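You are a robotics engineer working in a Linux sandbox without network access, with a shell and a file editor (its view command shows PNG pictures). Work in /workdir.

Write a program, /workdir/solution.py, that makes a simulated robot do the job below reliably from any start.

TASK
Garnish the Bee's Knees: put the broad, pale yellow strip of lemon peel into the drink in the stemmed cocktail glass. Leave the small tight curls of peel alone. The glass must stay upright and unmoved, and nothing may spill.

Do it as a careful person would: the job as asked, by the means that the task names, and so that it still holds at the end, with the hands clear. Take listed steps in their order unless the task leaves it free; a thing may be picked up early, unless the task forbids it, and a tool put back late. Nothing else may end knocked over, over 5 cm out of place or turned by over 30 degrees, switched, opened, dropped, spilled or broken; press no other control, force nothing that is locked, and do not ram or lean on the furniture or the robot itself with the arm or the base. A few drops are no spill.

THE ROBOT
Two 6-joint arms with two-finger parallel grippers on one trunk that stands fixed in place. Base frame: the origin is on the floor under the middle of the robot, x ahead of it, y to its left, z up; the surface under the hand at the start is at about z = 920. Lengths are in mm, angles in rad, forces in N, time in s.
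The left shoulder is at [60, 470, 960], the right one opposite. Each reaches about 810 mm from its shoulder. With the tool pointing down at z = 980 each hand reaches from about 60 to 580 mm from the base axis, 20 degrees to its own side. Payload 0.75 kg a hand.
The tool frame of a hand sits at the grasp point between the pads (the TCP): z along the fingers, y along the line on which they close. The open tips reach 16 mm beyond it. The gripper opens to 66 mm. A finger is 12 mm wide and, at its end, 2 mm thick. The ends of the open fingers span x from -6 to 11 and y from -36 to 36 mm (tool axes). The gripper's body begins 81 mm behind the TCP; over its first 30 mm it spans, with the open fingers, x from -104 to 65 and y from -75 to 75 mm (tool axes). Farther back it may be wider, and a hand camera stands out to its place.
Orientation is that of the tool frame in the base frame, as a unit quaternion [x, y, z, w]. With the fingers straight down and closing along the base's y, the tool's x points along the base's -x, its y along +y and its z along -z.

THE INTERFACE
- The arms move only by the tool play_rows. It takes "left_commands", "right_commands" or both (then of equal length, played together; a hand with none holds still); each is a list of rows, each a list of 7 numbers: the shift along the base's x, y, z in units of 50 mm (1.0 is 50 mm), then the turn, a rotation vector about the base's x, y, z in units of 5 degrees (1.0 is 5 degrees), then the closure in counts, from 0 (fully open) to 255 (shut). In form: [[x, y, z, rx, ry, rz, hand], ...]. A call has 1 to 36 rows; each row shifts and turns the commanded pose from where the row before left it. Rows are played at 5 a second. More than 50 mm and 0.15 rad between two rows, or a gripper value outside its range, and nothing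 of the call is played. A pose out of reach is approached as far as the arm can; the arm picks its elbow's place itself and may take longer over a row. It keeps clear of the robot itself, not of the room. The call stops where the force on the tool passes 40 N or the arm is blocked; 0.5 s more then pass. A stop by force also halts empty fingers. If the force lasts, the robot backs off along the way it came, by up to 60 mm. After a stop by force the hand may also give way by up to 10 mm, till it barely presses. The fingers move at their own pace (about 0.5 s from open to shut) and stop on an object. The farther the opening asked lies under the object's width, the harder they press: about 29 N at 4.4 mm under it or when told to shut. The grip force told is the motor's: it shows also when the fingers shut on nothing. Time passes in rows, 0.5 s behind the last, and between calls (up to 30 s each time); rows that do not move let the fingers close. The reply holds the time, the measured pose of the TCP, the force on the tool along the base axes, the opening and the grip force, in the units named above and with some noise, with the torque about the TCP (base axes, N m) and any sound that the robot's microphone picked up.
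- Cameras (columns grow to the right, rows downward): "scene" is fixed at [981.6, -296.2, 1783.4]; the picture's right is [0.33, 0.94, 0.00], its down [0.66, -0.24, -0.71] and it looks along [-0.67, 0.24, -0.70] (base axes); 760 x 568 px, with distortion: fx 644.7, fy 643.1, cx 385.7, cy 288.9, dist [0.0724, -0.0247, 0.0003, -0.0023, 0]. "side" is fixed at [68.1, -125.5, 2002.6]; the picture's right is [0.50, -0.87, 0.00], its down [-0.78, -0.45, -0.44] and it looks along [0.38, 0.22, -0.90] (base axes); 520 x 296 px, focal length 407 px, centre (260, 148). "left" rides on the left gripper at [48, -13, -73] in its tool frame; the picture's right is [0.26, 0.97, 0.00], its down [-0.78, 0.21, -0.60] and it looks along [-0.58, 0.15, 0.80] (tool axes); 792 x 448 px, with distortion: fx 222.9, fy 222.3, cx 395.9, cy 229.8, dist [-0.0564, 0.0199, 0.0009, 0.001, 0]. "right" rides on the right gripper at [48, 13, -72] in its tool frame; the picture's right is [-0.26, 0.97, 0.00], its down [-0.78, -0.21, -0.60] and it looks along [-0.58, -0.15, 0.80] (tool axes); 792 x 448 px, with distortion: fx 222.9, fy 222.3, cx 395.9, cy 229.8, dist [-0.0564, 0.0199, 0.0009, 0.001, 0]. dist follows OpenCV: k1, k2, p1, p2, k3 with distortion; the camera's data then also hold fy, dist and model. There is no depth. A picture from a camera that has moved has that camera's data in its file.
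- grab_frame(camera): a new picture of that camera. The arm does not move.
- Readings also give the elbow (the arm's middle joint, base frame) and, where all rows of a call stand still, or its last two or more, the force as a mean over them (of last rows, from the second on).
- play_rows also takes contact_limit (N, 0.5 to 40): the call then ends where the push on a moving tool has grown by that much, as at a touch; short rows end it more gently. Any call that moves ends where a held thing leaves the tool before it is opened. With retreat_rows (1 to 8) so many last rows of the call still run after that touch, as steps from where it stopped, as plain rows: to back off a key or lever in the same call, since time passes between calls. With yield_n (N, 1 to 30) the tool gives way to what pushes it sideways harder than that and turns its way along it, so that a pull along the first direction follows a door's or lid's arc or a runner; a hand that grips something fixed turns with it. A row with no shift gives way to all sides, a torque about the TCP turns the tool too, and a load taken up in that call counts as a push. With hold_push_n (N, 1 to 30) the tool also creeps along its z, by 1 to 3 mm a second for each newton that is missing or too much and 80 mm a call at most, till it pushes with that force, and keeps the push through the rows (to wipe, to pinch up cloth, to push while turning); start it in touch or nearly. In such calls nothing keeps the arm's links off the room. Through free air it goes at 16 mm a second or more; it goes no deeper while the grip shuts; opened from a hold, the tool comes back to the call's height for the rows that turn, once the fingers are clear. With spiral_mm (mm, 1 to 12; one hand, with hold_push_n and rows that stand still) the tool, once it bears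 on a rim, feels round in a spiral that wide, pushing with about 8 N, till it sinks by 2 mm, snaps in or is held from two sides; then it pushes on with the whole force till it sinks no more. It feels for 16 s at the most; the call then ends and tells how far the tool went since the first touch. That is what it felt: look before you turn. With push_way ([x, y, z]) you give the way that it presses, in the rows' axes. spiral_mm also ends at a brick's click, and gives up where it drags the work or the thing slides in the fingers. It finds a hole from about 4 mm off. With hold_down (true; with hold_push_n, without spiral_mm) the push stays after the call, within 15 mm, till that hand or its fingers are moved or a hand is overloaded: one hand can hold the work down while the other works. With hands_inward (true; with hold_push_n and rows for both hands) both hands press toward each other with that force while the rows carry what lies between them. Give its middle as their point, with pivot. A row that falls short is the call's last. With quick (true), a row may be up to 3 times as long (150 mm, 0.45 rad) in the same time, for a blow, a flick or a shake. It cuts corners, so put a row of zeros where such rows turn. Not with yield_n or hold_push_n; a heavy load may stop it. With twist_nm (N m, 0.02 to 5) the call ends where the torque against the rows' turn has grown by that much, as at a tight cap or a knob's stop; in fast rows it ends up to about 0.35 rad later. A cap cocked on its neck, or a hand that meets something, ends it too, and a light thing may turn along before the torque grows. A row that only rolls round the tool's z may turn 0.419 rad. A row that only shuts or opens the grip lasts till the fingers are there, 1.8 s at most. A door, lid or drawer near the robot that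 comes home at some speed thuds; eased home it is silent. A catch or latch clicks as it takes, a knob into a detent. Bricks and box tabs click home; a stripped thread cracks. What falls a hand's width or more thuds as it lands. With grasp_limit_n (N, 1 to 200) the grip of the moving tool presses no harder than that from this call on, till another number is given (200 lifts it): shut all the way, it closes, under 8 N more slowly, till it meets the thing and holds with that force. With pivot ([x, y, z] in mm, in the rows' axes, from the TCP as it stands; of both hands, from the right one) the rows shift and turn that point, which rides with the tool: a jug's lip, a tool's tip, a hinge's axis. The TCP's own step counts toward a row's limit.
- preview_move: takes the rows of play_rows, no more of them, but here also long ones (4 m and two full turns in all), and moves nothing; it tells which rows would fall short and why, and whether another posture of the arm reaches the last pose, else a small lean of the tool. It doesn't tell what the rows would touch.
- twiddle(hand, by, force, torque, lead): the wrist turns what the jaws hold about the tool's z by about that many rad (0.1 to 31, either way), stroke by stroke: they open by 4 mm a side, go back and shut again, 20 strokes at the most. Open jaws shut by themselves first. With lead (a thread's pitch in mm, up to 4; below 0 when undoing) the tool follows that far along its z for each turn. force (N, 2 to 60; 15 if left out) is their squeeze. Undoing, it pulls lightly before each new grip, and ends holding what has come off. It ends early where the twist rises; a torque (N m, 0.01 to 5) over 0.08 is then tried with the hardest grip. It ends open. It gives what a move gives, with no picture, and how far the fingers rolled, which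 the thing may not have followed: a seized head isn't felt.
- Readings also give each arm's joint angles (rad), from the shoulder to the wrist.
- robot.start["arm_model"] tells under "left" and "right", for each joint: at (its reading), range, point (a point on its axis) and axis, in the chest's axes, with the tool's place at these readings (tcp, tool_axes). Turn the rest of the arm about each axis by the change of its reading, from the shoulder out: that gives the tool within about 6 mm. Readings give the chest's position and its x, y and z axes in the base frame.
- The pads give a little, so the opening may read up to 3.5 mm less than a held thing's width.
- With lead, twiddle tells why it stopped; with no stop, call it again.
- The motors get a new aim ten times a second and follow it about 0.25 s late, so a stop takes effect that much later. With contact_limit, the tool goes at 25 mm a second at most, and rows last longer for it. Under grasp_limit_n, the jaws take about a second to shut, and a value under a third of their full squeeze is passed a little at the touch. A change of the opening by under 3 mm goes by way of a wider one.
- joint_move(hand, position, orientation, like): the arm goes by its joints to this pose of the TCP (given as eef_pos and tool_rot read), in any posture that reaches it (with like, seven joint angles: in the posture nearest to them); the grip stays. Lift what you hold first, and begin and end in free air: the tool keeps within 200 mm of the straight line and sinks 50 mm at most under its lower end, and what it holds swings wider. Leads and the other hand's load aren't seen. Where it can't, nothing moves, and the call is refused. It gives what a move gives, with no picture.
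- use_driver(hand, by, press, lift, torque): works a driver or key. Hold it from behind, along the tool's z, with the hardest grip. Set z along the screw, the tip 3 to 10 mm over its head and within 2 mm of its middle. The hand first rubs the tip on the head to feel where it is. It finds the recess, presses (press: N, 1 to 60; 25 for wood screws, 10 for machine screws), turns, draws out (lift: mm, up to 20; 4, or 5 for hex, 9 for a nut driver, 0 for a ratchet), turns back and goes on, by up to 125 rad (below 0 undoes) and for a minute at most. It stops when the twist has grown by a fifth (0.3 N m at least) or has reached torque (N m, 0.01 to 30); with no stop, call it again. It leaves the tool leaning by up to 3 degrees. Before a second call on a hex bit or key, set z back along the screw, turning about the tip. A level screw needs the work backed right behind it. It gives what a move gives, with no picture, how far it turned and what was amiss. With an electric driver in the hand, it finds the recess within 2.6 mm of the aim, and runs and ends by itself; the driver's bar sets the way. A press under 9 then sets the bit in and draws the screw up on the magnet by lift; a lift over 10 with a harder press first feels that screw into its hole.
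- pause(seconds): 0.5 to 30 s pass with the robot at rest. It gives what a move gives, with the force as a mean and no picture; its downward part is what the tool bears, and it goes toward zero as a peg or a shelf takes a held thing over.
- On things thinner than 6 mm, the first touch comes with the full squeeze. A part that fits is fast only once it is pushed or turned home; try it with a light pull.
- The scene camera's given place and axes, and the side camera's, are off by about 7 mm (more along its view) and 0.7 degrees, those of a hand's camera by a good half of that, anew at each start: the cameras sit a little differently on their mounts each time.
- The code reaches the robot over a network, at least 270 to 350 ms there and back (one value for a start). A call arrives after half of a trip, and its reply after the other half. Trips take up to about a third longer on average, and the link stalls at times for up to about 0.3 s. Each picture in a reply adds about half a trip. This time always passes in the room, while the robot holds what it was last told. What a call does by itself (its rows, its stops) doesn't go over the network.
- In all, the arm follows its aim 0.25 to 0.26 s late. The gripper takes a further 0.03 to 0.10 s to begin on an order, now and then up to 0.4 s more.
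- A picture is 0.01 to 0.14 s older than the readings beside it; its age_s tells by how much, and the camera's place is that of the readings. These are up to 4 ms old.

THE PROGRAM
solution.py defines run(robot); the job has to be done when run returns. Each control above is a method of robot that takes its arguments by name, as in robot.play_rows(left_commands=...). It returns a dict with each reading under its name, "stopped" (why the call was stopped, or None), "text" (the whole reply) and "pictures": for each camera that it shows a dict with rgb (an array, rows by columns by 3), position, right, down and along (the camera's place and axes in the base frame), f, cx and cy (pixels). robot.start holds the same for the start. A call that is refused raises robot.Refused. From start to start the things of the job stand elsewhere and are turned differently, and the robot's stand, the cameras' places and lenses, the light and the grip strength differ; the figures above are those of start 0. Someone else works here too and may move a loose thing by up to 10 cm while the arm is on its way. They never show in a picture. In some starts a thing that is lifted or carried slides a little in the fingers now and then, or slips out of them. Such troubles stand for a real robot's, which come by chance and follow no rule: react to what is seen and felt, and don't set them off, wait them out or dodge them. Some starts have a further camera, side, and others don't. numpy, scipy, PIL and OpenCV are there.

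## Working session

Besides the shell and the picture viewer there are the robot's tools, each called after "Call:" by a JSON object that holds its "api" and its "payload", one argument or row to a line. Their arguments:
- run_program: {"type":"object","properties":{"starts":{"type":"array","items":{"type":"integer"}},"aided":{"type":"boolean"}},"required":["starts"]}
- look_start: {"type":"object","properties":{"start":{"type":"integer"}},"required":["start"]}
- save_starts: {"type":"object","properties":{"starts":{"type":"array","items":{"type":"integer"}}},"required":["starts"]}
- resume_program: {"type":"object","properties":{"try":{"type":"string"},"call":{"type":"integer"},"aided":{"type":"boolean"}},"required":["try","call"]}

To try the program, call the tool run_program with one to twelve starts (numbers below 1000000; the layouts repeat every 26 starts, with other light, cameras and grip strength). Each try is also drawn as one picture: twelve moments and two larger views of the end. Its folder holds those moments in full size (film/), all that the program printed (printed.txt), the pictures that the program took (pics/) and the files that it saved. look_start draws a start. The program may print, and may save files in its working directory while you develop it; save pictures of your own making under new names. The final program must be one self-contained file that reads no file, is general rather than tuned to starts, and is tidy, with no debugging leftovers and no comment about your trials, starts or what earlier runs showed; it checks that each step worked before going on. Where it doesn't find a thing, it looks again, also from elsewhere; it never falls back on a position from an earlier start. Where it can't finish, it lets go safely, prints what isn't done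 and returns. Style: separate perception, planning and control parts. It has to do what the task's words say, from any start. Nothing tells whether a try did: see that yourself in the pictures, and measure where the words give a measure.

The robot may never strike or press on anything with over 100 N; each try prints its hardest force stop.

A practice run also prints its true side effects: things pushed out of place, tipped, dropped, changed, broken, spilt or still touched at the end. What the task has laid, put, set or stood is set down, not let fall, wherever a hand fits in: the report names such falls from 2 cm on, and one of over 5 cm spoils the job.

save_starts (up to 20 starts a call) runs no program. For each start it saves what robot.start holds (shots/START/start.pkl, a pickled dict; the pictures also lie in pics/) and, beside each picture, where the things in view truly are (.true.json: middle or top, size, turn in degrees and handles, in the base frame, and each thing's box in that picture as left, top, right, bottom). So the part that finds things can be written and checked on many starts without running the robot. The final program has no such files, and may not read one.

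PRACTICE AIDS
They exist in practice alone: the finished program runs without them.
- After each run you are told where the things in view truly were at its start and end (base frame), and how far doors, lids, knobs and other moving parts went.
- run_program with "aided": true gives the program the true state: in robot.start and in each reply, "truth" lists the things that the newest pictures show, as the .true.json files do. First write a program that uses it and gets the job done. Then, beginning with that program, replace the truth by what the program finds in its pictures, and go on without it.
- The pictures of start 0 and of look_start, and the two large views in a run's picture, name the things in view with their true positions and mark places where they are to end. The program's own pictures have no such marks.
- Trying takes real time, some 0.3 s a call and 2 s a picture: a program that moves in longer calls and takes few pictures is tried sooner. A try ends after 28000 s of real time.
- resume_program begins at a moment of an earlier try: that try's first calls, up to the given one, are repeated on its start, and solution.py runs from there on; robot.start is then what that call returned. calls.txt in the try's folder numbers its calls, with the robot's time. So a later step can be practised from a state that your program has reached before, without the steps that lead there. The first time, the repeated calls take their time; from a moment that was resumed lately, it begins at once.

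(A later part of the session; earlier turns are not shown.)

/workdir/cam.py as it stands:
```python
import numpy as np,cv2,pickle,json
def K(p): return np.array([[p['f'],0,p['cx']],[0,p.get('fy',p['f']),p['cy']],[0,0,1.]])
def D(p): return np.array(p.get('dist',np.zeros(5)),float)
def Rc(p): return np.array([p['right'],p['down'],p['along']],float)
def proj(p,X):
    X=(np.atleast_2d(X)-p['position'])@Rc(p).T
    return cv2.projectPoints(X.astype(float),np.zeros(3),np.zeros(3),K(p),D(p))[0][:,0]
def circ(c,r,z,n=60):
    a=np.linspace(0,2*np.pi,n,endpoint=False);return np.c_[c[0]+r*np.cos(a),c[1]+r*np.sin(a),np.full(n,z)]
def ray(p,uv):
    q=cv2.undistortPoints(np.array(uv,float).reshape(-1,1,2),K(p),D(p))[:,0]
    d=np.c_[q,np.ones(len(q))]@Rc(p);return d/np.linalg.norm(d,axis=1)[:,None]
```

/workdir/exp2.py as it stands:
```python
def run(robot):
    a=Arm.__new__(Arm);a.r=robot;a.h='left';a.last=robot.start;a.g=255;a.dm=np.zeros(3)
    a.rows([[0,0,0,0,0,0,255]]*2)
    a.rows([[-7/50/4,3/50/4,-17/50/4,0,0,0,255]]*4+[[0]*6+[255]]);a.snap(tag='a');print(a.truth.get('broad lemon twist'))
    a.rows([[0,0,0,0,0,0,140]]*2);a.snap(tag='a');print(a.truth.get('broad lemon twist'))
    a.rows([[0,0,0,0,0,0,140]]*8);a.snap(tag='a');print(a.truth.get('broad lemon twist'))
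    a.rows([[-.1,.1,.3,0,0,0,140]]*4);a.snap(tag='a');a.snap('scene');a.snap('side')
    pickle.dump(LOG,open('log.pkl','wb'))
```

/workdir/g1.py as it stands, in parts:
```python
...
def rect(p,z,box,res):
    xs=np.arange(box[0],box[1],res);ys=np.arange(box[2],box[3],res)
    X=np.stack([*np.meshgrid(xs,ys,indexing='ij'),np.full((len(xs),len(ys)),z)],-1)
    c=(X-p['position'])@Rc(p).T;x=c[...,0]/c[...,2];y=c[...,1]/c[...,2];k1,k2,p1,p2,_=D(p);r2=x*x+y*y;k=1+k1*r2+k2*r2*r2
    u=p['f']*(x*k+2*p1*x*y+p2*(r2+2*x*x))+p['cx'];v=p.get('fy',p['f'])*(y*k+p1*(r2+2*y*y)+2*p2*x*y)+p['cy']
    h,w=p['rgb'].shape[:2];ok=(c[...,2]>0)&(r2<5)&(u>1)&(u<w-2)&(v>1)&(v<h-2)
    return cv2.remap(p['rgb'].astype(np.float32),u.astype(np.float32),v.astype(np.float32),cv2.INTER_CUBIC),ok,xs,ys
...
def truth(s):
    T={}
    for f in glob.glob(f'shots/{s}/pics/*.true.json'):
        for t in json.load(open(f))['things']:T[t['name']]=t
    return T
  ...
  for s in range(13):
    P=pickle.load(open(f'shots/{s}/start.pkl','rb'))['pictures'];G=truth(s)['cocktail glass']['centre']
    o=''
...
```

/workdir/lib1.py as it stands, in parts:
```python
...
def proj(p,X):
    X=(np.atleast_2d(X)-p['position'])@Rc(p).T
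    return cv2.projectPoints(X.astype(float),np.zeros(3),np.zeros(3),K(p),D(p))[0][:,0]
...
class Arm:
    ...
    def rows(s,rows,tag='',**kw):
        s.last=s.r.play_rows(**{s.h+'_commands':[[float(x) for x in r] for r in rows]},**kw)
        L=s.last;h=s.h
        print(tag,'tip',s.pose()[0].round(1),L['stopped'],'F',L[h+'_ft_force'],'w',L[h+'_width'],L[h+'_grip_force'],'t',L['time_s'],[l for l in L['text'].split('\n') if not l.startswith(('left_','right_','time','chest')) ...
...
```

View /workdir/v/a.png

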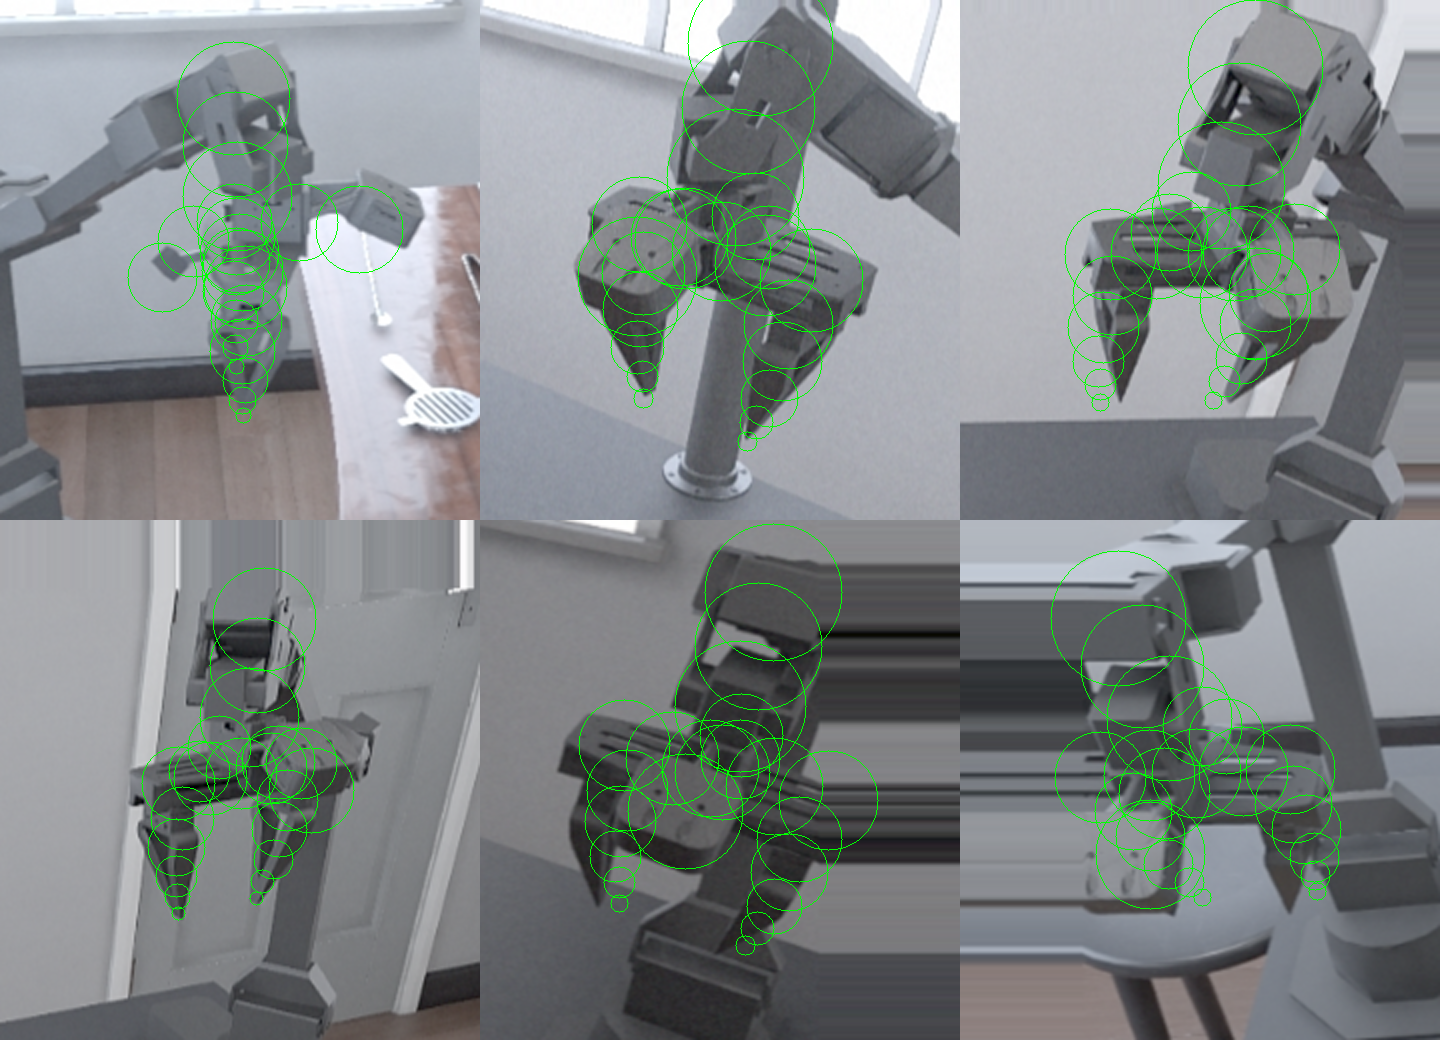

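```bash
cd /workdir; cat > h1.py <<'E'
from g1 import *
def clutter(p):
    g=np.log(p['rgb'].astype(np.float32)+25);g=cv2.GaussianBlur(g,(0,0),.8)
    e=np.hypot(cv2.Sobel(g,-1,1,0),cv2.Sobel(g,-1,0,1)).max(2)/8
    mm=p['f']/np.linalg.norm(p['position']-[480,0,920])
    m=(e>.075).astype(np.uint8);k=lambda r:cv2.getStructuringElement(cv2.MORPH_ELLIPSE,(2*int(round(r*mm))+1,)*2)
    return cv2.dilate(cv2.morphologyEx(m,cv2.MORPH_CLOSE,k(22)),k(8))
def hmap(P):
    xs=np.arange(250,850,10.);ys=np.arange(-600,600,10.);zs=np.arange(925,1250,15.)
    X=np.stack(np.meshgrid(xs,ys,zs,indexing='ij'),-1).reshape(-1,3);occ=np.ones(len(X),bool);seen=~occ
    for p in P:
        m=clutter(p);u=np.round(proj(p,X)).astype(int);ok=(u>=0).all(1)&(u[:,0]<m.shape[1])&(u[:,1]<m.shape[0])
        occ[ok]&=m[u[ok,1],u[ok,0]]>0;seen|=ok
    return np.cumprod((occ).reshape(len(xs),len(ys),-1),2).sum(2)*15
ims=[]
for s in (0,2,3,4,8,12):
    P=pickle.load(open(f'shots/{s}/start.pkl','rb'))['pictures'];T=truth(s);r=[]
    im=P['scene']['rgb'][:,:,::-1].copy();im[...,1]=np.where(clutter(P['scene']),im[...,1]//2+128,im[...,1]);r.append(cv2.resize(im,(321,240),interpolation=cv2.INTER_AREA))
    for V in([P['scene']],[P['scene'],P['side']]):
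        H=cv2.applyColorMap(cv2.resize(hmap(V).clip(0,255).astype(np.uint8),None,fx=4,fy=4,interpolation=0),cv2.COLORMAP_JET)
        for n,t in T.items():
            if n in('broad lemon twist','cocktail glass','jigger'):c=t['centre'];cv2.putText(H,n[0],(int((c[1]+600)*.4)-4,int((c[0]-250)*.4)+4),0,.5,(255,255,255),2)
        r.append(H)
    ims.append(np.hstack(r))
cv2.imwrite('v/a.png',np.vstack(ims))
E
python h1.py
```

```text
(no output)
```

View /workdir/v/a.png

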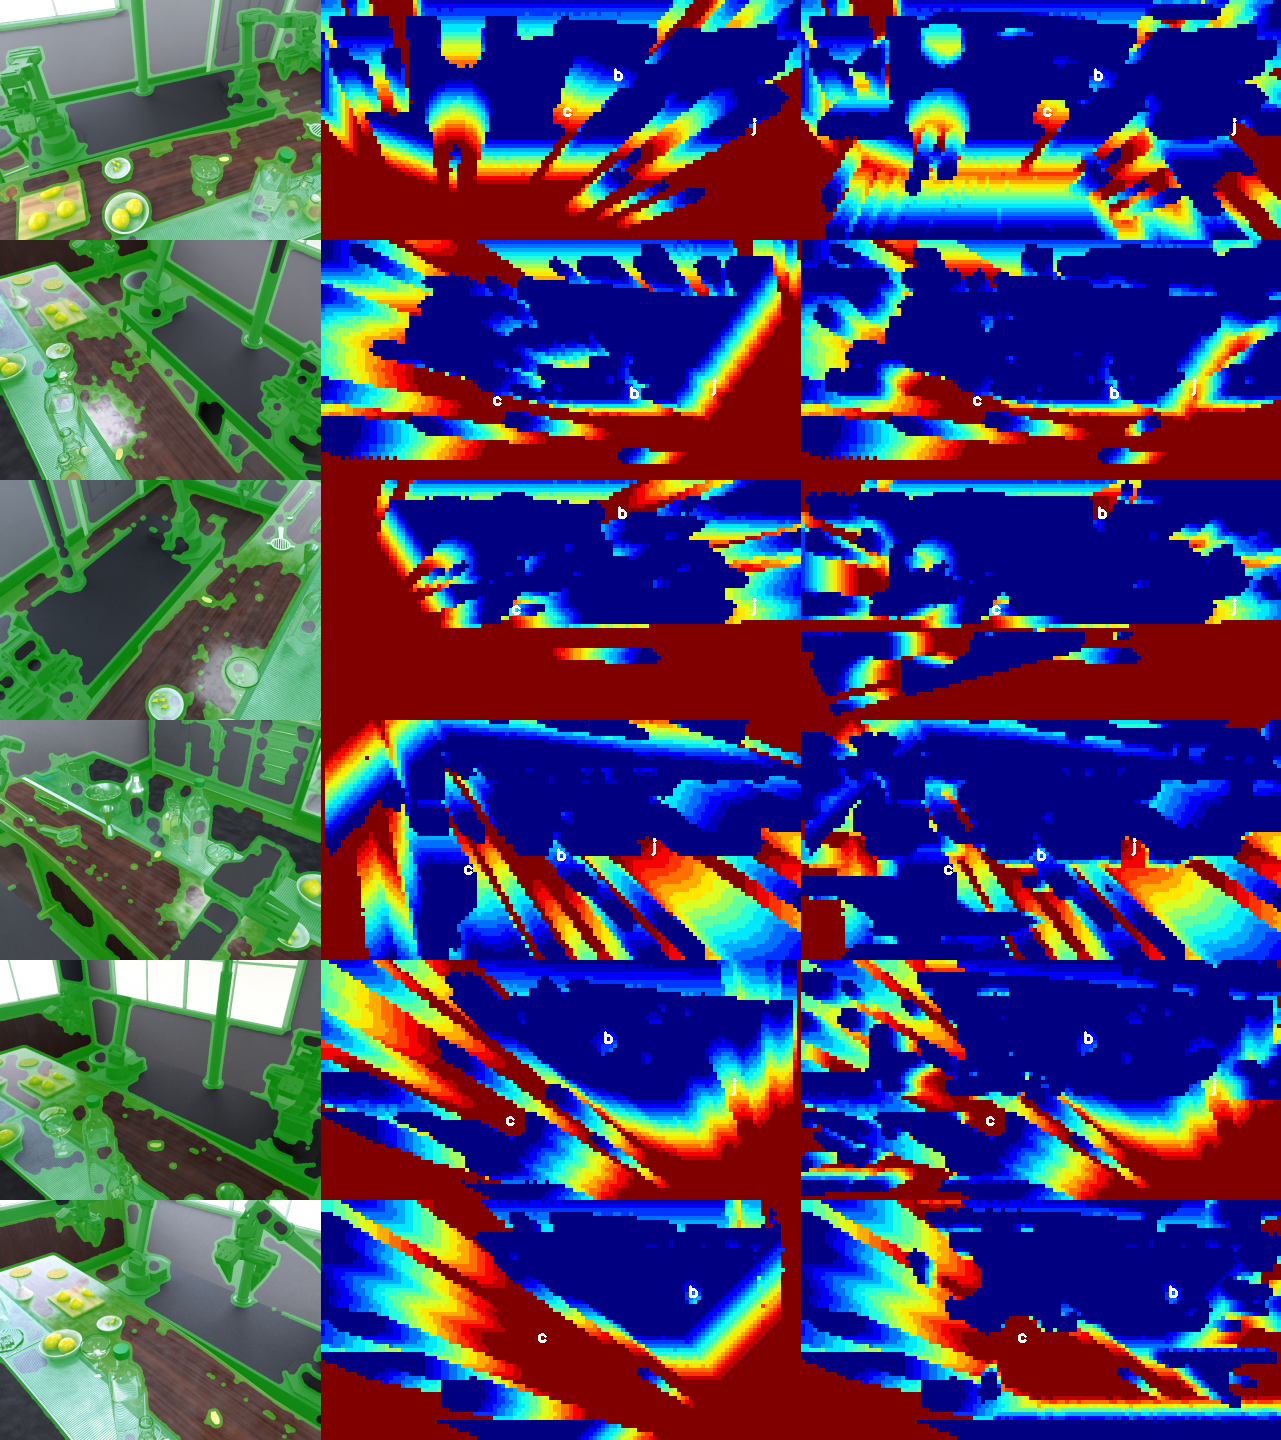

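```bash
mkdir -p /workdir/src; cd /workdir; cat > src/00_head.py <<'E'
"""Garnish a cocktail: put the broad strip of lemon peel into the drink in the stemmed glass.

Lengths are in mm and angles in rad, in the base frame unless a name says otherwise.
The file has four parts: models, perception, planning and control.
"""

import copy
import itertools
from dataclasses import dataclass

import cv2
import numpy as np
from scipy.optimize import least_squares
from scipy.spatial.transform import Rotation

# ======================================================================================
# Models: the things of the job, the arm and the cameras
# ======================================================================================

UP = np.array([0.0, 0.0, 1.0])
COUNTER_Z = 920.0

STRIP_LENGTH, STRIP_WIDTH = 37.0, 21.5
STRIP_SPREAD = np.array([10.0, 5.2])  # standard deviations of its area, along and across
STRIP_RISE = 4.0  # its face above the surface that it lies on

GLASS_HEIGHT = 118.0
RIM_RADIUS = 43.3
FOOT_RADIUS = 34.0
DRINK_BELOW_RIM = 12.0
RIM_Z = COUNTER_Z + GLASS_HEIGHT

SHOULDER = {"left": np.array([60.0, 470.0, 960.0]), "right": np.array([60.0, -470.0, 960.0])}
UPPER_ARM = np.array([60.0, 0.0, 300.0])
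FOREARM = 300.0
WRIST_TO_TCP = 200.0
TIP = np.array([4.5, 0.0, 16.0])  # the point between the fingertips, in the tool frame
FULL_OPENING = 66.0
LONGEST_STRETCH = 598.0  # from the shoulder to the wrist
JOINT_LOW = np.array([-2.9, -1.7, 0.2, -2.9, 0.2, -2.9])
JOINT_HIGH = np.array([2.9, 1.17, 3.0, 2.9, 2.13, 2.9])


def turn(axis, angle):
    """Rotation matrix about the y or z axis."""
    c, s = np.cos(angle), np.sin(angle)
    if axis == "z":
        return np.array([[c, -s, 0.0], [s, c, 0.0], [0.0, 0.0, 1.0]])
    return np.array([[c, 0.0, s], [0.0, 1.0, 0.0], [-s, 0.0, c]])


def level(heading):
    """Horizontal unit vector."""
    return np.array([np.cos(heading), np.sin(heading), 0.0])


def wrapped(angle, period=2 * np.pi):
    return (angle + period / 2) % period - period / 2


def apart(a, b):
    """Horizontal distance."""
    return float(np.hypot(a[0] - b[0], a[1] - b[1]))


def bearing(side, point):
    """Heading from a shoulder to a point."""
    offset = point[:2] - SHOULDER[side][:2]
    return float(np.arctan2(offset[1], offset[0]))


def tool_frame(heading, tilt):
    """Tool axes with the fingers leaning from straight down toward a heading, both tips level."""
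    return turn("z", heading) @ turn("y", -tilt) @ np.diag([-1.0, 1.0, -1.0])


def wrist_place(tip, frame):
    return tip - frame @ (TIP + WRIST_TO_TCP * UP)


def stretch(side, tip, frame):
    return float(np.linalg.norm(wrist_place(tip, frame) - SHOULDER[side]))


def forward_kinematics(side, q):
    """Tip position and tool axes at six joint angles."""
    upper = turn("z", q[0]) @ turn("y", q[1])
    fore = upper @ turn("y", q[2])
    frame = fore @ turn("z", q[3]) @ turn("y", q[4]) @ turn("z", q[5])
    wrist = SHOULDER[side] + upper @ UPPER_ARM + FOREARM * fore[:, 2]
    return wrist + frame @ (TIP + WRIST_TO_TCP * UP), frame


def inverse_kinematics(side, tip, frame):
    """Joint angles with the elbow up; a wrist beyond reach is drawn in toward the shoulder."""
    wrist = wrist_place(tip, frame) - SHOULDER[side]
    upper, crank = np.linalg.norm(UPPER_ARM), np.arctan2(UPPER_ARM[0], UPPER_ARM[2])
    span = min(np.linalg.norm(wrist), LONGEST_STRETCH + 4)
    bend = np.arccos((span**2 - upper**2 - FOREARM**2) / (2 * upper * FOREARM))
    waist = np.arctan2(wrist[1], wrist[0])
    lean = np.arctan2(np.hypot(wrist[0], wrist[1]), wrist[2])
    lean -= np.arctan2(FOREARM * np.sin(bend), upper + FOREARM * np.cos(bend))
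    hand = (turn("z", waist) @ turn("y", lean + bend)).T @ frame
    return np.array([waist, lean - crank, bend + crank, np.arctan2(hand[1, 2], hand[0, 2]),
                     np.arccos(np.clip(hand[2, 2], -1, 1)), np.arctan2(hand[2, 1], -hand[2, 0])])


def reachable(side, tip, frame, limit=LONGEST_STRETCH):
    if stretch(side, tip, frame) > limit:
        return False
    q = inverse_kinematics(side, tip, frame)
    return bool(np.all(q > JOINT_LOW) and np.all(q < JOINT_HIGH))


class View:
    """One picture with its camera. A hand's view also knows the tool's pose (tip, frame)."""

    def __init__(self, picture, tip=None, frame=None):
        self.rgb = np.asarray(picture["rgb"], np.float32)
        self.origin = np.array(picture["position"], float)
        self.axes = np.array([picture["right"], picture["down"], picture["along"]], float)
        self.lens = np.array([[picture["f"], 0.0, picture["cx"]],
                              [0.0, picture.get("fy", picture["f"]), picture["cy"]],
                              [0.0, 0.0, 1.0]])
        self.dist = np.array(picture.get("dist", np.zeros(5)), float)
        self.tip, self.frame = tip, frame

    def project(self, points):
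        """Pixels of points; those far outside the field of view get negative ones."""
        local = (np.asarray(points, float) - self.origin) @ self.axes.T
        depth = np.maximum(local[..., 2], 1e-6)
        x, y = np.clip(local[..., 0] / depth, -9, 9), np.clip(local[..., 1] / depth, -9, 9)
        k1, k2, p1, p2, k3 = self.dist
        r2 = x * x + y * y
        gain = 1 + r2 * (k1 + r2 * (k2 + r2 * k3))
        bent = np.stack([x * gain + 2 * p1 * x * y + p2 * (r2 + 2 * x * x),
                         y * gain + 2 * p2 * x * y + p1 * (r2 + 2 * y * y)], -1)
        pixels = bent * np.diag(self.lens)[:2] + self.lens[:2, 2]
        pixels[r2 > 1.5 * np.sum((self.lens[:2, 2] / self.lens[0, 0]) ** 2)] = -99.0
        return pixels

    def shows(self, pixels, margin=1):
        height, width = self.rgb.shape[:2]
        u, v = pixels[..., 0], pixels[..., 1]
        return (u >= margin) & (u < width - 1 - margin) & (v >= margin) & (v < height - 1 - margin)

    def rays(self, pixels):
        flat = cv2.undistortPoints(np.asarray(pixels, float).reshape(-1, 1, 2), self.lens, self.dist)
        rays = np.c_[flat[:, 0], np.ones(len(flat))] @ self.axes
        return rays / np.linalg.norm(rays, axis=1, keepdims=True)

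    def on_plane(self, pixels, z):
        """Where the rays of pixels meet the level plane at height z below the camera."""
        rays = self.rays(pixels)
        return self.origin + rays * (z - self.origin[2]) / np.minimum(rays[:, 2:], -1e-3)

    def pixels_per_mm(self, point):
        return self.lens[0, 0] / max((point - self.origin) @ self.axes[2], 20.0)

    def skewed(self, skew):
        """A hand's view with the hand turned about its tip by a rotation vector."""
        rotation = Rotation.from_rotvec(skew).as_matrix()
        other = copy.copy(self)
        other.origin = self.tip + rotation @ (self.origin - self.tip)
        other.axes, other.frame = self.axes @ rotation.T, rotation @ self.frame
        return other

E
cat > src/10_perc.py <<'E'

# ======================================================================================
# Perception
# ======================================================================================


def sample(image, pixels):
    """Interpolated values of an image at an array of pixels."""
    flat = pixels.reshape(-1, 2).astype(np.float32)
    count = len(flat)
    grid = np.resize(flat, (-(-count // 1024), 1024, 2))
    values = cv2.remap(image, grid, None, cv2.INTER_LINEAR, borderMode=cv2.BORDER_REPLICATE)
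    return values.reshape(-1, *image.shape[2:])[:count].reshape(pixels.shape[:-1] + image.shape[2:])


def lattice(centre, spans, step):
    """Points of a regular grid round a centre, as rows."""
    lines = [c + step * np.arange(-(s // step), s // step + 1) for c, s in zip(centre, spans)]
    return np.stack(np.meshgrid(*lines, indexing="ij"), -1).reshape(-1, len(lines))


def normals(pixels, next_pixels):
    along = next_pixels - pixels
    along /= np.maximum(np.linalg.norm(along, axis=-1, keepdims=True), 1e-9)
    return np.stack([-along[..., 1], along[..., 0]], -1)


def yellowness(rgb):
    return np.minimum(rgb[..., 0], rgb[..., 1]) - rgb[..., 2]


# ---- The hand camera's seat ----------------------------------------------------------

# Straight edges of a finger as its camera sees them: from, to (tool frame, y from the pad), samples.
FINGER_EDGES = [((9.4, 0.8, 15.4), (16.7, 19.2, -24.0), 14),
                ((9.4, 0.3, 15.6), (-0.3, 0.0, 16.4), 6),
                ((-0.3, 0.0, 16.4), (-14.1, 3.0, -24.0), 14)]


def camera_seat(view, opening):
    """How far a hand's camera sits from its given place (tool axes), from the fingers' outline."""
    def outline(shift):
        edges = np.vstack([np.add(a, np.linspace(0.1 + shift, 0.9 + shift, n)[:, None] * np.subtract(b, a))
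                           for a, b, n in FINGER_EDGES]) + [0.0, opening / 2, 0.0]
        return view.tip + (np.vstack([edges, edges * [1, -1, 1]]) - TIP) @ view.frame.T

    points = outline(0.0)
    across = normals(view.project(points), view.project(outline(0.01)))
    seat = np.zeros(3)
    for blur, span, step in ((2.0, 16.5, 1.5), (1.0, 2.0, 0.4)):
        image = cv2.GaussianBlur(np.sqrt(view.rgb + 4), (0, 0), blur)
        seats = lattice(seat, [span] * 3, step)
        pixels = view.project(points - (seats @ view.frame.T)[:, None])
        edge = np.linalg.norm(sample(image, pixels + blur * across) - sample(image, pixels - blur * across), axis=-1)
        score = np.mean(edge / (edge + 1.2), axis=1)
        seat = seats[score.argmax()]
    return seat, float(score.max())


# ---- The strip of peel ---------------------------------------------------------------


@dataclass
class Patch:
    """A yellow patch, measured as if it lay flat at a given height."""

    outline: np.ndarray  # pixels
    centre: np.ndarray
    heading: float  # of its long axis
    spread: np.ndarray
    solidity: float
    depth_of_colour: float  # 0 is white, 1 is pure yellow
    backdrop: float  # share of its surroundings that is yellow, or brighter than itself

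    def misfit(self, tolerance):
        """How unlike the broad strip it is; about 1 for the strip itself."""
        size = np.sum((np.log(self.spread / STRIP_SPREAD) / tolerance) ** 2)
        return (size + (max(0.95 - self.solidity, 0) / 0.04) ** 2
                + (2.0 if self.depth_of_colour > 0.62 else 0.0) + 3.0 * self.backdrop)


def flat_shape(view, outline, z):
    """Centre, heading, spread and solidity of an outline laid on the plane at height z."""
    flat = view.on_plane(outline, z)[:, :2]
    middle = flat.mean(axis=0)
    polygon = (flat - middle).astype(np.float32)
    m = cv2.moments(polygon)
    area = max(m["m00"], 1e-6)
    spread = np.sqrt(np.maximum(np.linalg.eigvalsh([[m["mu20"], m["mu11"]], [m["mu11"], m["mu02"]]]) / area, 1e-6))
    centre = np.array([middle[0] + m["m10"] / area, middle[1] + m["m01"] / area, z])
    heading = 0.5 * np.arctan2(2 * m["mu11"], m["mu20"] - m["mu02"])
    return centre, heading, spread[::-1], area / max(cv2.contourArea(cv2.convexHull(polygon)), 1e-6)


def yellow_patches(view, z):
    """All separate yellow patches that lie wholly in a picture."""
    rgb = cv2.GaussianBlur(view.rgb, (0, 0), 0.6)
    yellow, bright = yellowness(rgb), rgb.max(axis=2)
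    mask = (yellow > np.maximum(18.0, 0.11 * bright)) & (rgb[..., 1] > 0.74 * rgb[..., 0])
    count, labels, stats, _ = cv2.connectedComponentsWithStats(mask.astype(np.uint8), connectivity=4)
    zoom, pad, patches = 3, 6, []
    for label in range(1, count):
        left, top, width, height, area = stats[label]
        corners = np.array([[left, top], [left + width - 1, top + height - 1]])
        if not 25 <= area <= 12000 or not view.shows(corners).all():
            continue
        x0, y0 = max(left - pad, 0), max(top - pad, 0)
        box = np.s_[y0:top + height + pad, x0:left + width + pad]
        own = (labels[box] == label).astype(np.uint8)
        near = cv2.dilate(own, np.ones((3, 3), np.uint8))
        around = (cv2.dilate(near, np.ones((9, 9), np.uint8)) > 0) & (near == 0)
        strength = np.percentile(yellow[box][own > 0], 65)
        fine = cv2.resize(yellow[box] * near, None, fx=zoom, fy=zoom, interpolation=cv2.INTER_LINEAR)
        contours, _ = cv2.findContours((fine > 0.5 * strength).astype(np.uint8), cv2.RETR_EXTERNAL,
                                       cv2.CHAIN_APPROX_NONE)
        outline = (max(contours, key=len)[:, 0] + 0.5) / zoom - 0.5 + [x0, y0]
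        if len(outline) < 12 or view.rays(outline)[:, 2].max() > -0.1:
            continue
        own_brightness = np.median(bright[box][own > 0])
        backdrop = np.mean(mask[box][around] | (rgb[box].min(axis=2)[around] > 0.85 * own_brightness))
        patches.append(Patch(outline, *flat_shape(view, outline, z), strength / own_brightness, backdrop))
    return patches

E
cat > t_strip.py <<'E'
import pickle,glob,json,time
exec(open('src/00_head.py').read()+open('src/10_perc.py').read())
from g1 import truth
for s in sorted(int(p.split('/')[1]) for p in glob.glob('shots/*')):
    P=pickle.load(open(f'shots/{s}/start.pkl','rb'))['pictures'];T=np.array(truth(s)['broad lemon twist']['centre']);o=f'{s}'
    for c in P:
        v=View(P[c]);tol=.13 if c in('scene','side') else .2
        L=[p for p in yellow_patches(v,924) if min(apart(p.centre,S) for S in SHOULDER.values())<820 and p.centre[0]>200]
        t=[p for p in L if apart(p.centre,T)<(30 if tol<.2 else 90)];f=[p for p in L if not any(p is x for x in t)]
        o+=f' |{c[:2]} '
        if t:p=min(t,key=lambda p:p.misfit(tol));o+=f'T{p.misfit(tol):.1f} d{apart(p.centre,T):.0f} c{p.depth_of_colour:.2f}'
        if f:
            p=min(f,key=lambda p:p.misfit(tol))
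            if p.misfit(tol)<15:o+=f' F{p.misfit(tol):.1f}@{p.centre[0]:.0f},{p.centre[1]:.0f}'
    print(o)
E
python t_strip.py
```

```text
0 |sc T1.2 d8 c0.33 F11.2@684,277 |ri  |le T0.6 d40 c0.33 |si T1.6 d16 c0.30
1 |sc T0.6 d8 c0.28 |ri  |le T2.4 d34 c0.25 |si T0.9 d16 c0.26
2 |sc T0.2 d13 c0.31 |ri  |le T2.9 d47 c0.30 |si T0.3 d6 c0.30 F4.7@354,-737
3 |sc T1.6 d29 c0.31 |ri  F9.5@304,-623 |le T0.2 d22 c0.30 |si T2.7 d3 c0.29
4 |sc T0.6 d6 c0.32 |ri  |le  |si T0.7 d8 c0.30
5 |sc T0.9 d9 c0.32 |ri  F8.7@470,-930 |le  |si T1.5 d6 c0.29
6 |sc T3.9 d12 c0.24 |ri  |le T1.3 d14 c0.25 |si T1.6 d12 c0.30
7 |sc T1.8 d9 c0.32 |ri  |le T0.8 d3 c0.31 |si T0.2 d5 c0.30
8 |sc T1.8 d14 c0.34 F13.2@529,-356 |ri  F11.2@431,-954 |le T7.3 d37 c0.29 |si T1.3 d4 c0.31
9 |sc T1.1 d3 c0.33 |ri  F9.8@522,-827 |le T0.8 d45 c0.33 |si T0.2 d9 c0.30 F4.1@302,-535
10 |sc T0.8 d15 c0.30 F13.6@350,-199 |ri  F9.9@343,-579 |le T1.7 d13 c0.26 |si T2.8 d11 c0.29
11 |sc T1.0 d7 c0.33 |ri  F7.1@296,-581 |le T0.8 d4 c0.32 |si T6.8 d13 c0.29 F8.1@306,-565
12 |sc T0.8 d9 c0.32 |ri  F12.5@432,-860 |le T0.9 d29 c0.30 |si T0.6 d8 c0.28
```

```bash
cd /workdir; cat > src/30_arm.py <<'E'

# ======================================================================================
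# Control
# ======================================================================================

ROW_SHIFT, ROW_TURN, MOST_ROWS = 50.0, np.radians(5.0), 36
FAST, SLOW, CREEP = 25.0, 10.0, 4.0  # mm in a row
SHUT = 255.0
GRIP_FORCE = 6.0


class Interrupted(Exception):
    """A move ended early."""


def friction_band(side, tip):
    """Least and most lead of each joint's command over its angle, within which it sticks."""
    load = apart(tip, SHOULDER[side])
    return (np.radians([-0.15, -0.0046 * load, -0.8, -0.2, -0.2, -0.2]),
            np.radians([0.15, -0.15, 0.1, 0.2, 0.4, 0.2]))


def between(start, goal, step, turn_step):
    """Evenly spaced poses from one (tip, frame) to another, without the first."""
    shift = goal[0] - start[0]
    spin = Rotation.from_matrix(goal[1] @ start[1].T).as_rotvec()
    count = max(1, int(np.ceil(max(np.linalg.norm(shift) / step, np.linalg.norm(spin) / turn_step))))
    return [(start[0] + shift * k / count, Rotation.from_rotvec(spin * k / count).as_matrix() @ start[1])
            for k in range(1, count + 1)]


class Arm:
    """One arm: its readings, its camera, and moves that allow for the friction in its joints."""

    def __init__(self, robot, side):
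        self.robot, self.side = robot, side
        self.closure = 0.0
        self.seat = np.zeros(3)
        self.skew = np.zeros(3)
        self.read(robot.start)
        self.command = (self.tip, self.frame)

    def read(self, reply):
        self.frame = Rotation.from_quat(reply[self.side + "_tool_rot"]).as_matrix()
        self.tip = np.array(reply[self.side + "_eef_pos"], float) + self.frame @ TIP
        self.opening = float(reply[self.side + "_width"])
        self.squeeze = float(reply[self.side + "_grip_force"])

    def view(self, picture):
        view = View(picture, self.tip, self.frame)
        view.origin = view.origin + self.frame @ self.seat
        return view

    def look(self):
        self.play([])
        return self.view(self.robot.grab_frame(camera=self.side)["pictures"][self.side])

    def play(self, poses, still_rows=1, **options):
        """Lead the command through poses, then stand still."""
        rows = []
        for pose in poses:
            for tip, frame in between(self.command, pose, 35.0, 0.13):
                shift = (tip - frame @ TIP) - (self.command[0] - self.command[1] @ TIP)
                spin = Rotation.from_matrix(frame @ self.command[1].T).as_rotvec()
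                rows.append([*(shift / ROW_SHIFT).tolist(), *(spin / ROW_TURN).tolist(), self.closure])
                self.command = (tip, frame)
        rows += [[0.0] * 6 + [self.closure]] * still_rows
        for first in range(0, len(rows), MOST_ROWS):
            reply = self.robot.play_rows(**{self.side + "_commands": rows[first:first + MOST_ROWS]}, **options)
            self.read(reply)
            if reply["stopped"] or "out of reach" in reply["text"]:
                self.command = (self.tip, self.frame)
                if reply["stopped"]:
                    raise Interrupted(reply["stopped"])

    def move(self, tip, frame, step=FAST):
        """Go straight to a pose. Each joint's command leads by what it takes to get it moving."""
        q = inverse_kinematics(self.side, self.tip, self.frame)
        lead = inverse_kinematics(self.side, *self.command) - q
        poses = []
        for pose in between((self.tip, self.frame), (tip, frame), step, 0.1):
            q_next = inverse_kinematics(self.side, *pose)
            lead = np.clip(lead + 12.0 * (q_next - q), *friction_band(self.side, pose[0]))
            q = q_next
            poses.append(forward_kinematics(self.side, q + lead))
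        self.play(poses)

    def settle(self, tip, frame, step=SLOW, tolerance=2.0):
        """Go to a pose and correct until the readings agree; returns the distance left."""
        for _ in range(4):
            self.move(tip, frame, step)
            if np.linalg.norm(self.tip - tip) <= tolerance:
                break
        return float(np.linalg.norm(self.tip - tip))

    def open_to(self, opening):
        self.closure = float(SHUT * (1 - min(opening / FULL_OPENING, 1.0)))
        self.play([], still_rows=3)

    def shut(self):
        self.closure = SHUT
        self.play([], still_rows=8, grasp_limit_n=GRIP_FORCE)

E
cat > src/dbg.py <<'E'

# ---- development only
import pickle as _pk, functools as _ft
LOG=[];_TXT=open('dbg.txt','w')
def D(*a):
    print(*[np.round(x,1) if isinstance(x,(np.ndarray,float)) else x for x in a],file=_TXT,flush=True)
class Spy:
    def __init__(s,r): s._r=r;s.start=r.start;s.Refused=r.Refused;s.truth={};s._t(r.start);s.n=0;s.last=r.start
    def _t(s,r):
        for t in r.get('truth') or []:
            if t['name'] in('broad lemon twist','cocktail glass'): s.truth[t['name'].split()[-1]]=t
    def __getattr__(s,k):
        f=getattr(s._r,k)
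        def g(**kw):
            r=f(**kw);s._t(r);s.n+=1
            if k=='play_rows':
                s.last=r
                x=[l for l in r['text'].split('\n') if not l.startswith(('left_','right_','time','chest')) and 'joints allow' not in l]
                if x or r['stopped']: D('   !!',s.n,r['stopped'],x)
            if k=='grab_frame' and kw['camera'] in('scene','side'):
                LOG.append(dict(n=s.n,cam=kw['camera'],pic=r['pictures'][kw['camera']],truth=dict(s.truth),tag=TAG[0]))
            s.pic=r.get('pictures')
            return r
        return g
TAG=['']
_look=Arm.look
def _l(self):
    v=_look(self);LOG.append(dict(n=self.robot.n,cam=self.side,pic=self.robot.pic[self.side],tip=self.tip,frame=self.frame,seat=self.seat,skew=self.skew,opening=self.opening,truth=dict(self.robot.truth),tag=TAG[0]));return v
Arm.look=_l
_move=Arm.move
def _m(self,tip,frame,*a,**k):
    try: return _move(self,tip,frame,*a,**k)
    finally:
        q=inverse_kinematics(self.side,self.tip,self.frame)
        D('  mv',self.robot.n,self.side[0],tip,'err',self.tip-tip,'lead',np.degrees(inverse_kinematics(self.side,*self.command)-q)[1:3],'lo',float(np.degrees(friction_band(self.side,tip)[0][1])),'F',int(np.linalg.norm(self.robot.last[self.side+'_ft_force'])),'st',int(stretch(self.side,tip,frame)),'w',self.opening)
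Arm.move=_m
_run=run
def run(robot):
    try: _run(Spy(robot))
    finally: _pk.dump(LOG,open('log.pkl','wb'))
E
cat > exp4.py <<'E'
def look_pose(side,G,tilt,dist,ang=11):
    hd=bearing(side,G);R=tool_frame(hd,tilt);a=tilt+np.radians(ang)
    cam=G-dist*(np.sin(a)*level(hd)-np.cos(a)*UP)
    return cam-R@(np.array([48,0,-72.5])-TIP),R
def run(robot):
    G=np.array(robot.truth['glass']['centre'],float);G[2]=RIM_Z
    side=min(SHOULDER,key=lambda s:apart(G,SHOULDER[s]))
    arms={s:Arm(robot,s) for s in SHOULDER};a=arms[side]
    a.seat,sc=camera_seat(a.view(robot.start['pictures'][side]),a.opening);D('seat',a.seat,sc)
    if side=='right': arms['left'].move(np.array([300,470,1140.]),tool_frame(0,0))
    tilt=next(t for t in np.radians(np.arange(30,56,2.5)) if all(stretch(side,*look_pose(side,G,t,d))<588 for d in(120,200)) or t>.95)
    D('tilt',float(np.degrees(tilt)))
    TAG[0]='far';a.move(*look_pose(side,G,tilt,220,14));a.look()
    a.open_to(21)
    TAG[0]='mid';a.settle(*look_pose(side,G,tilt,160));a.look()
    TAG[0]='near';p,R=look_pose(side,G,tilt,130);a.settle(p,R);a.look()
    a.settle(p-10*UP,R,CREEP);a.settle(p-10*UP-3*level(bearing(side,G)),R,CREEP);a.settle(p-20*UP,R,CREEP);a.settle(p+20*UP,R)
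E
cat src/00_head.py src/10_perc.py src/30_arm.py exp4.py src/dbg.py > solution.py
```

```text
(no output)
```

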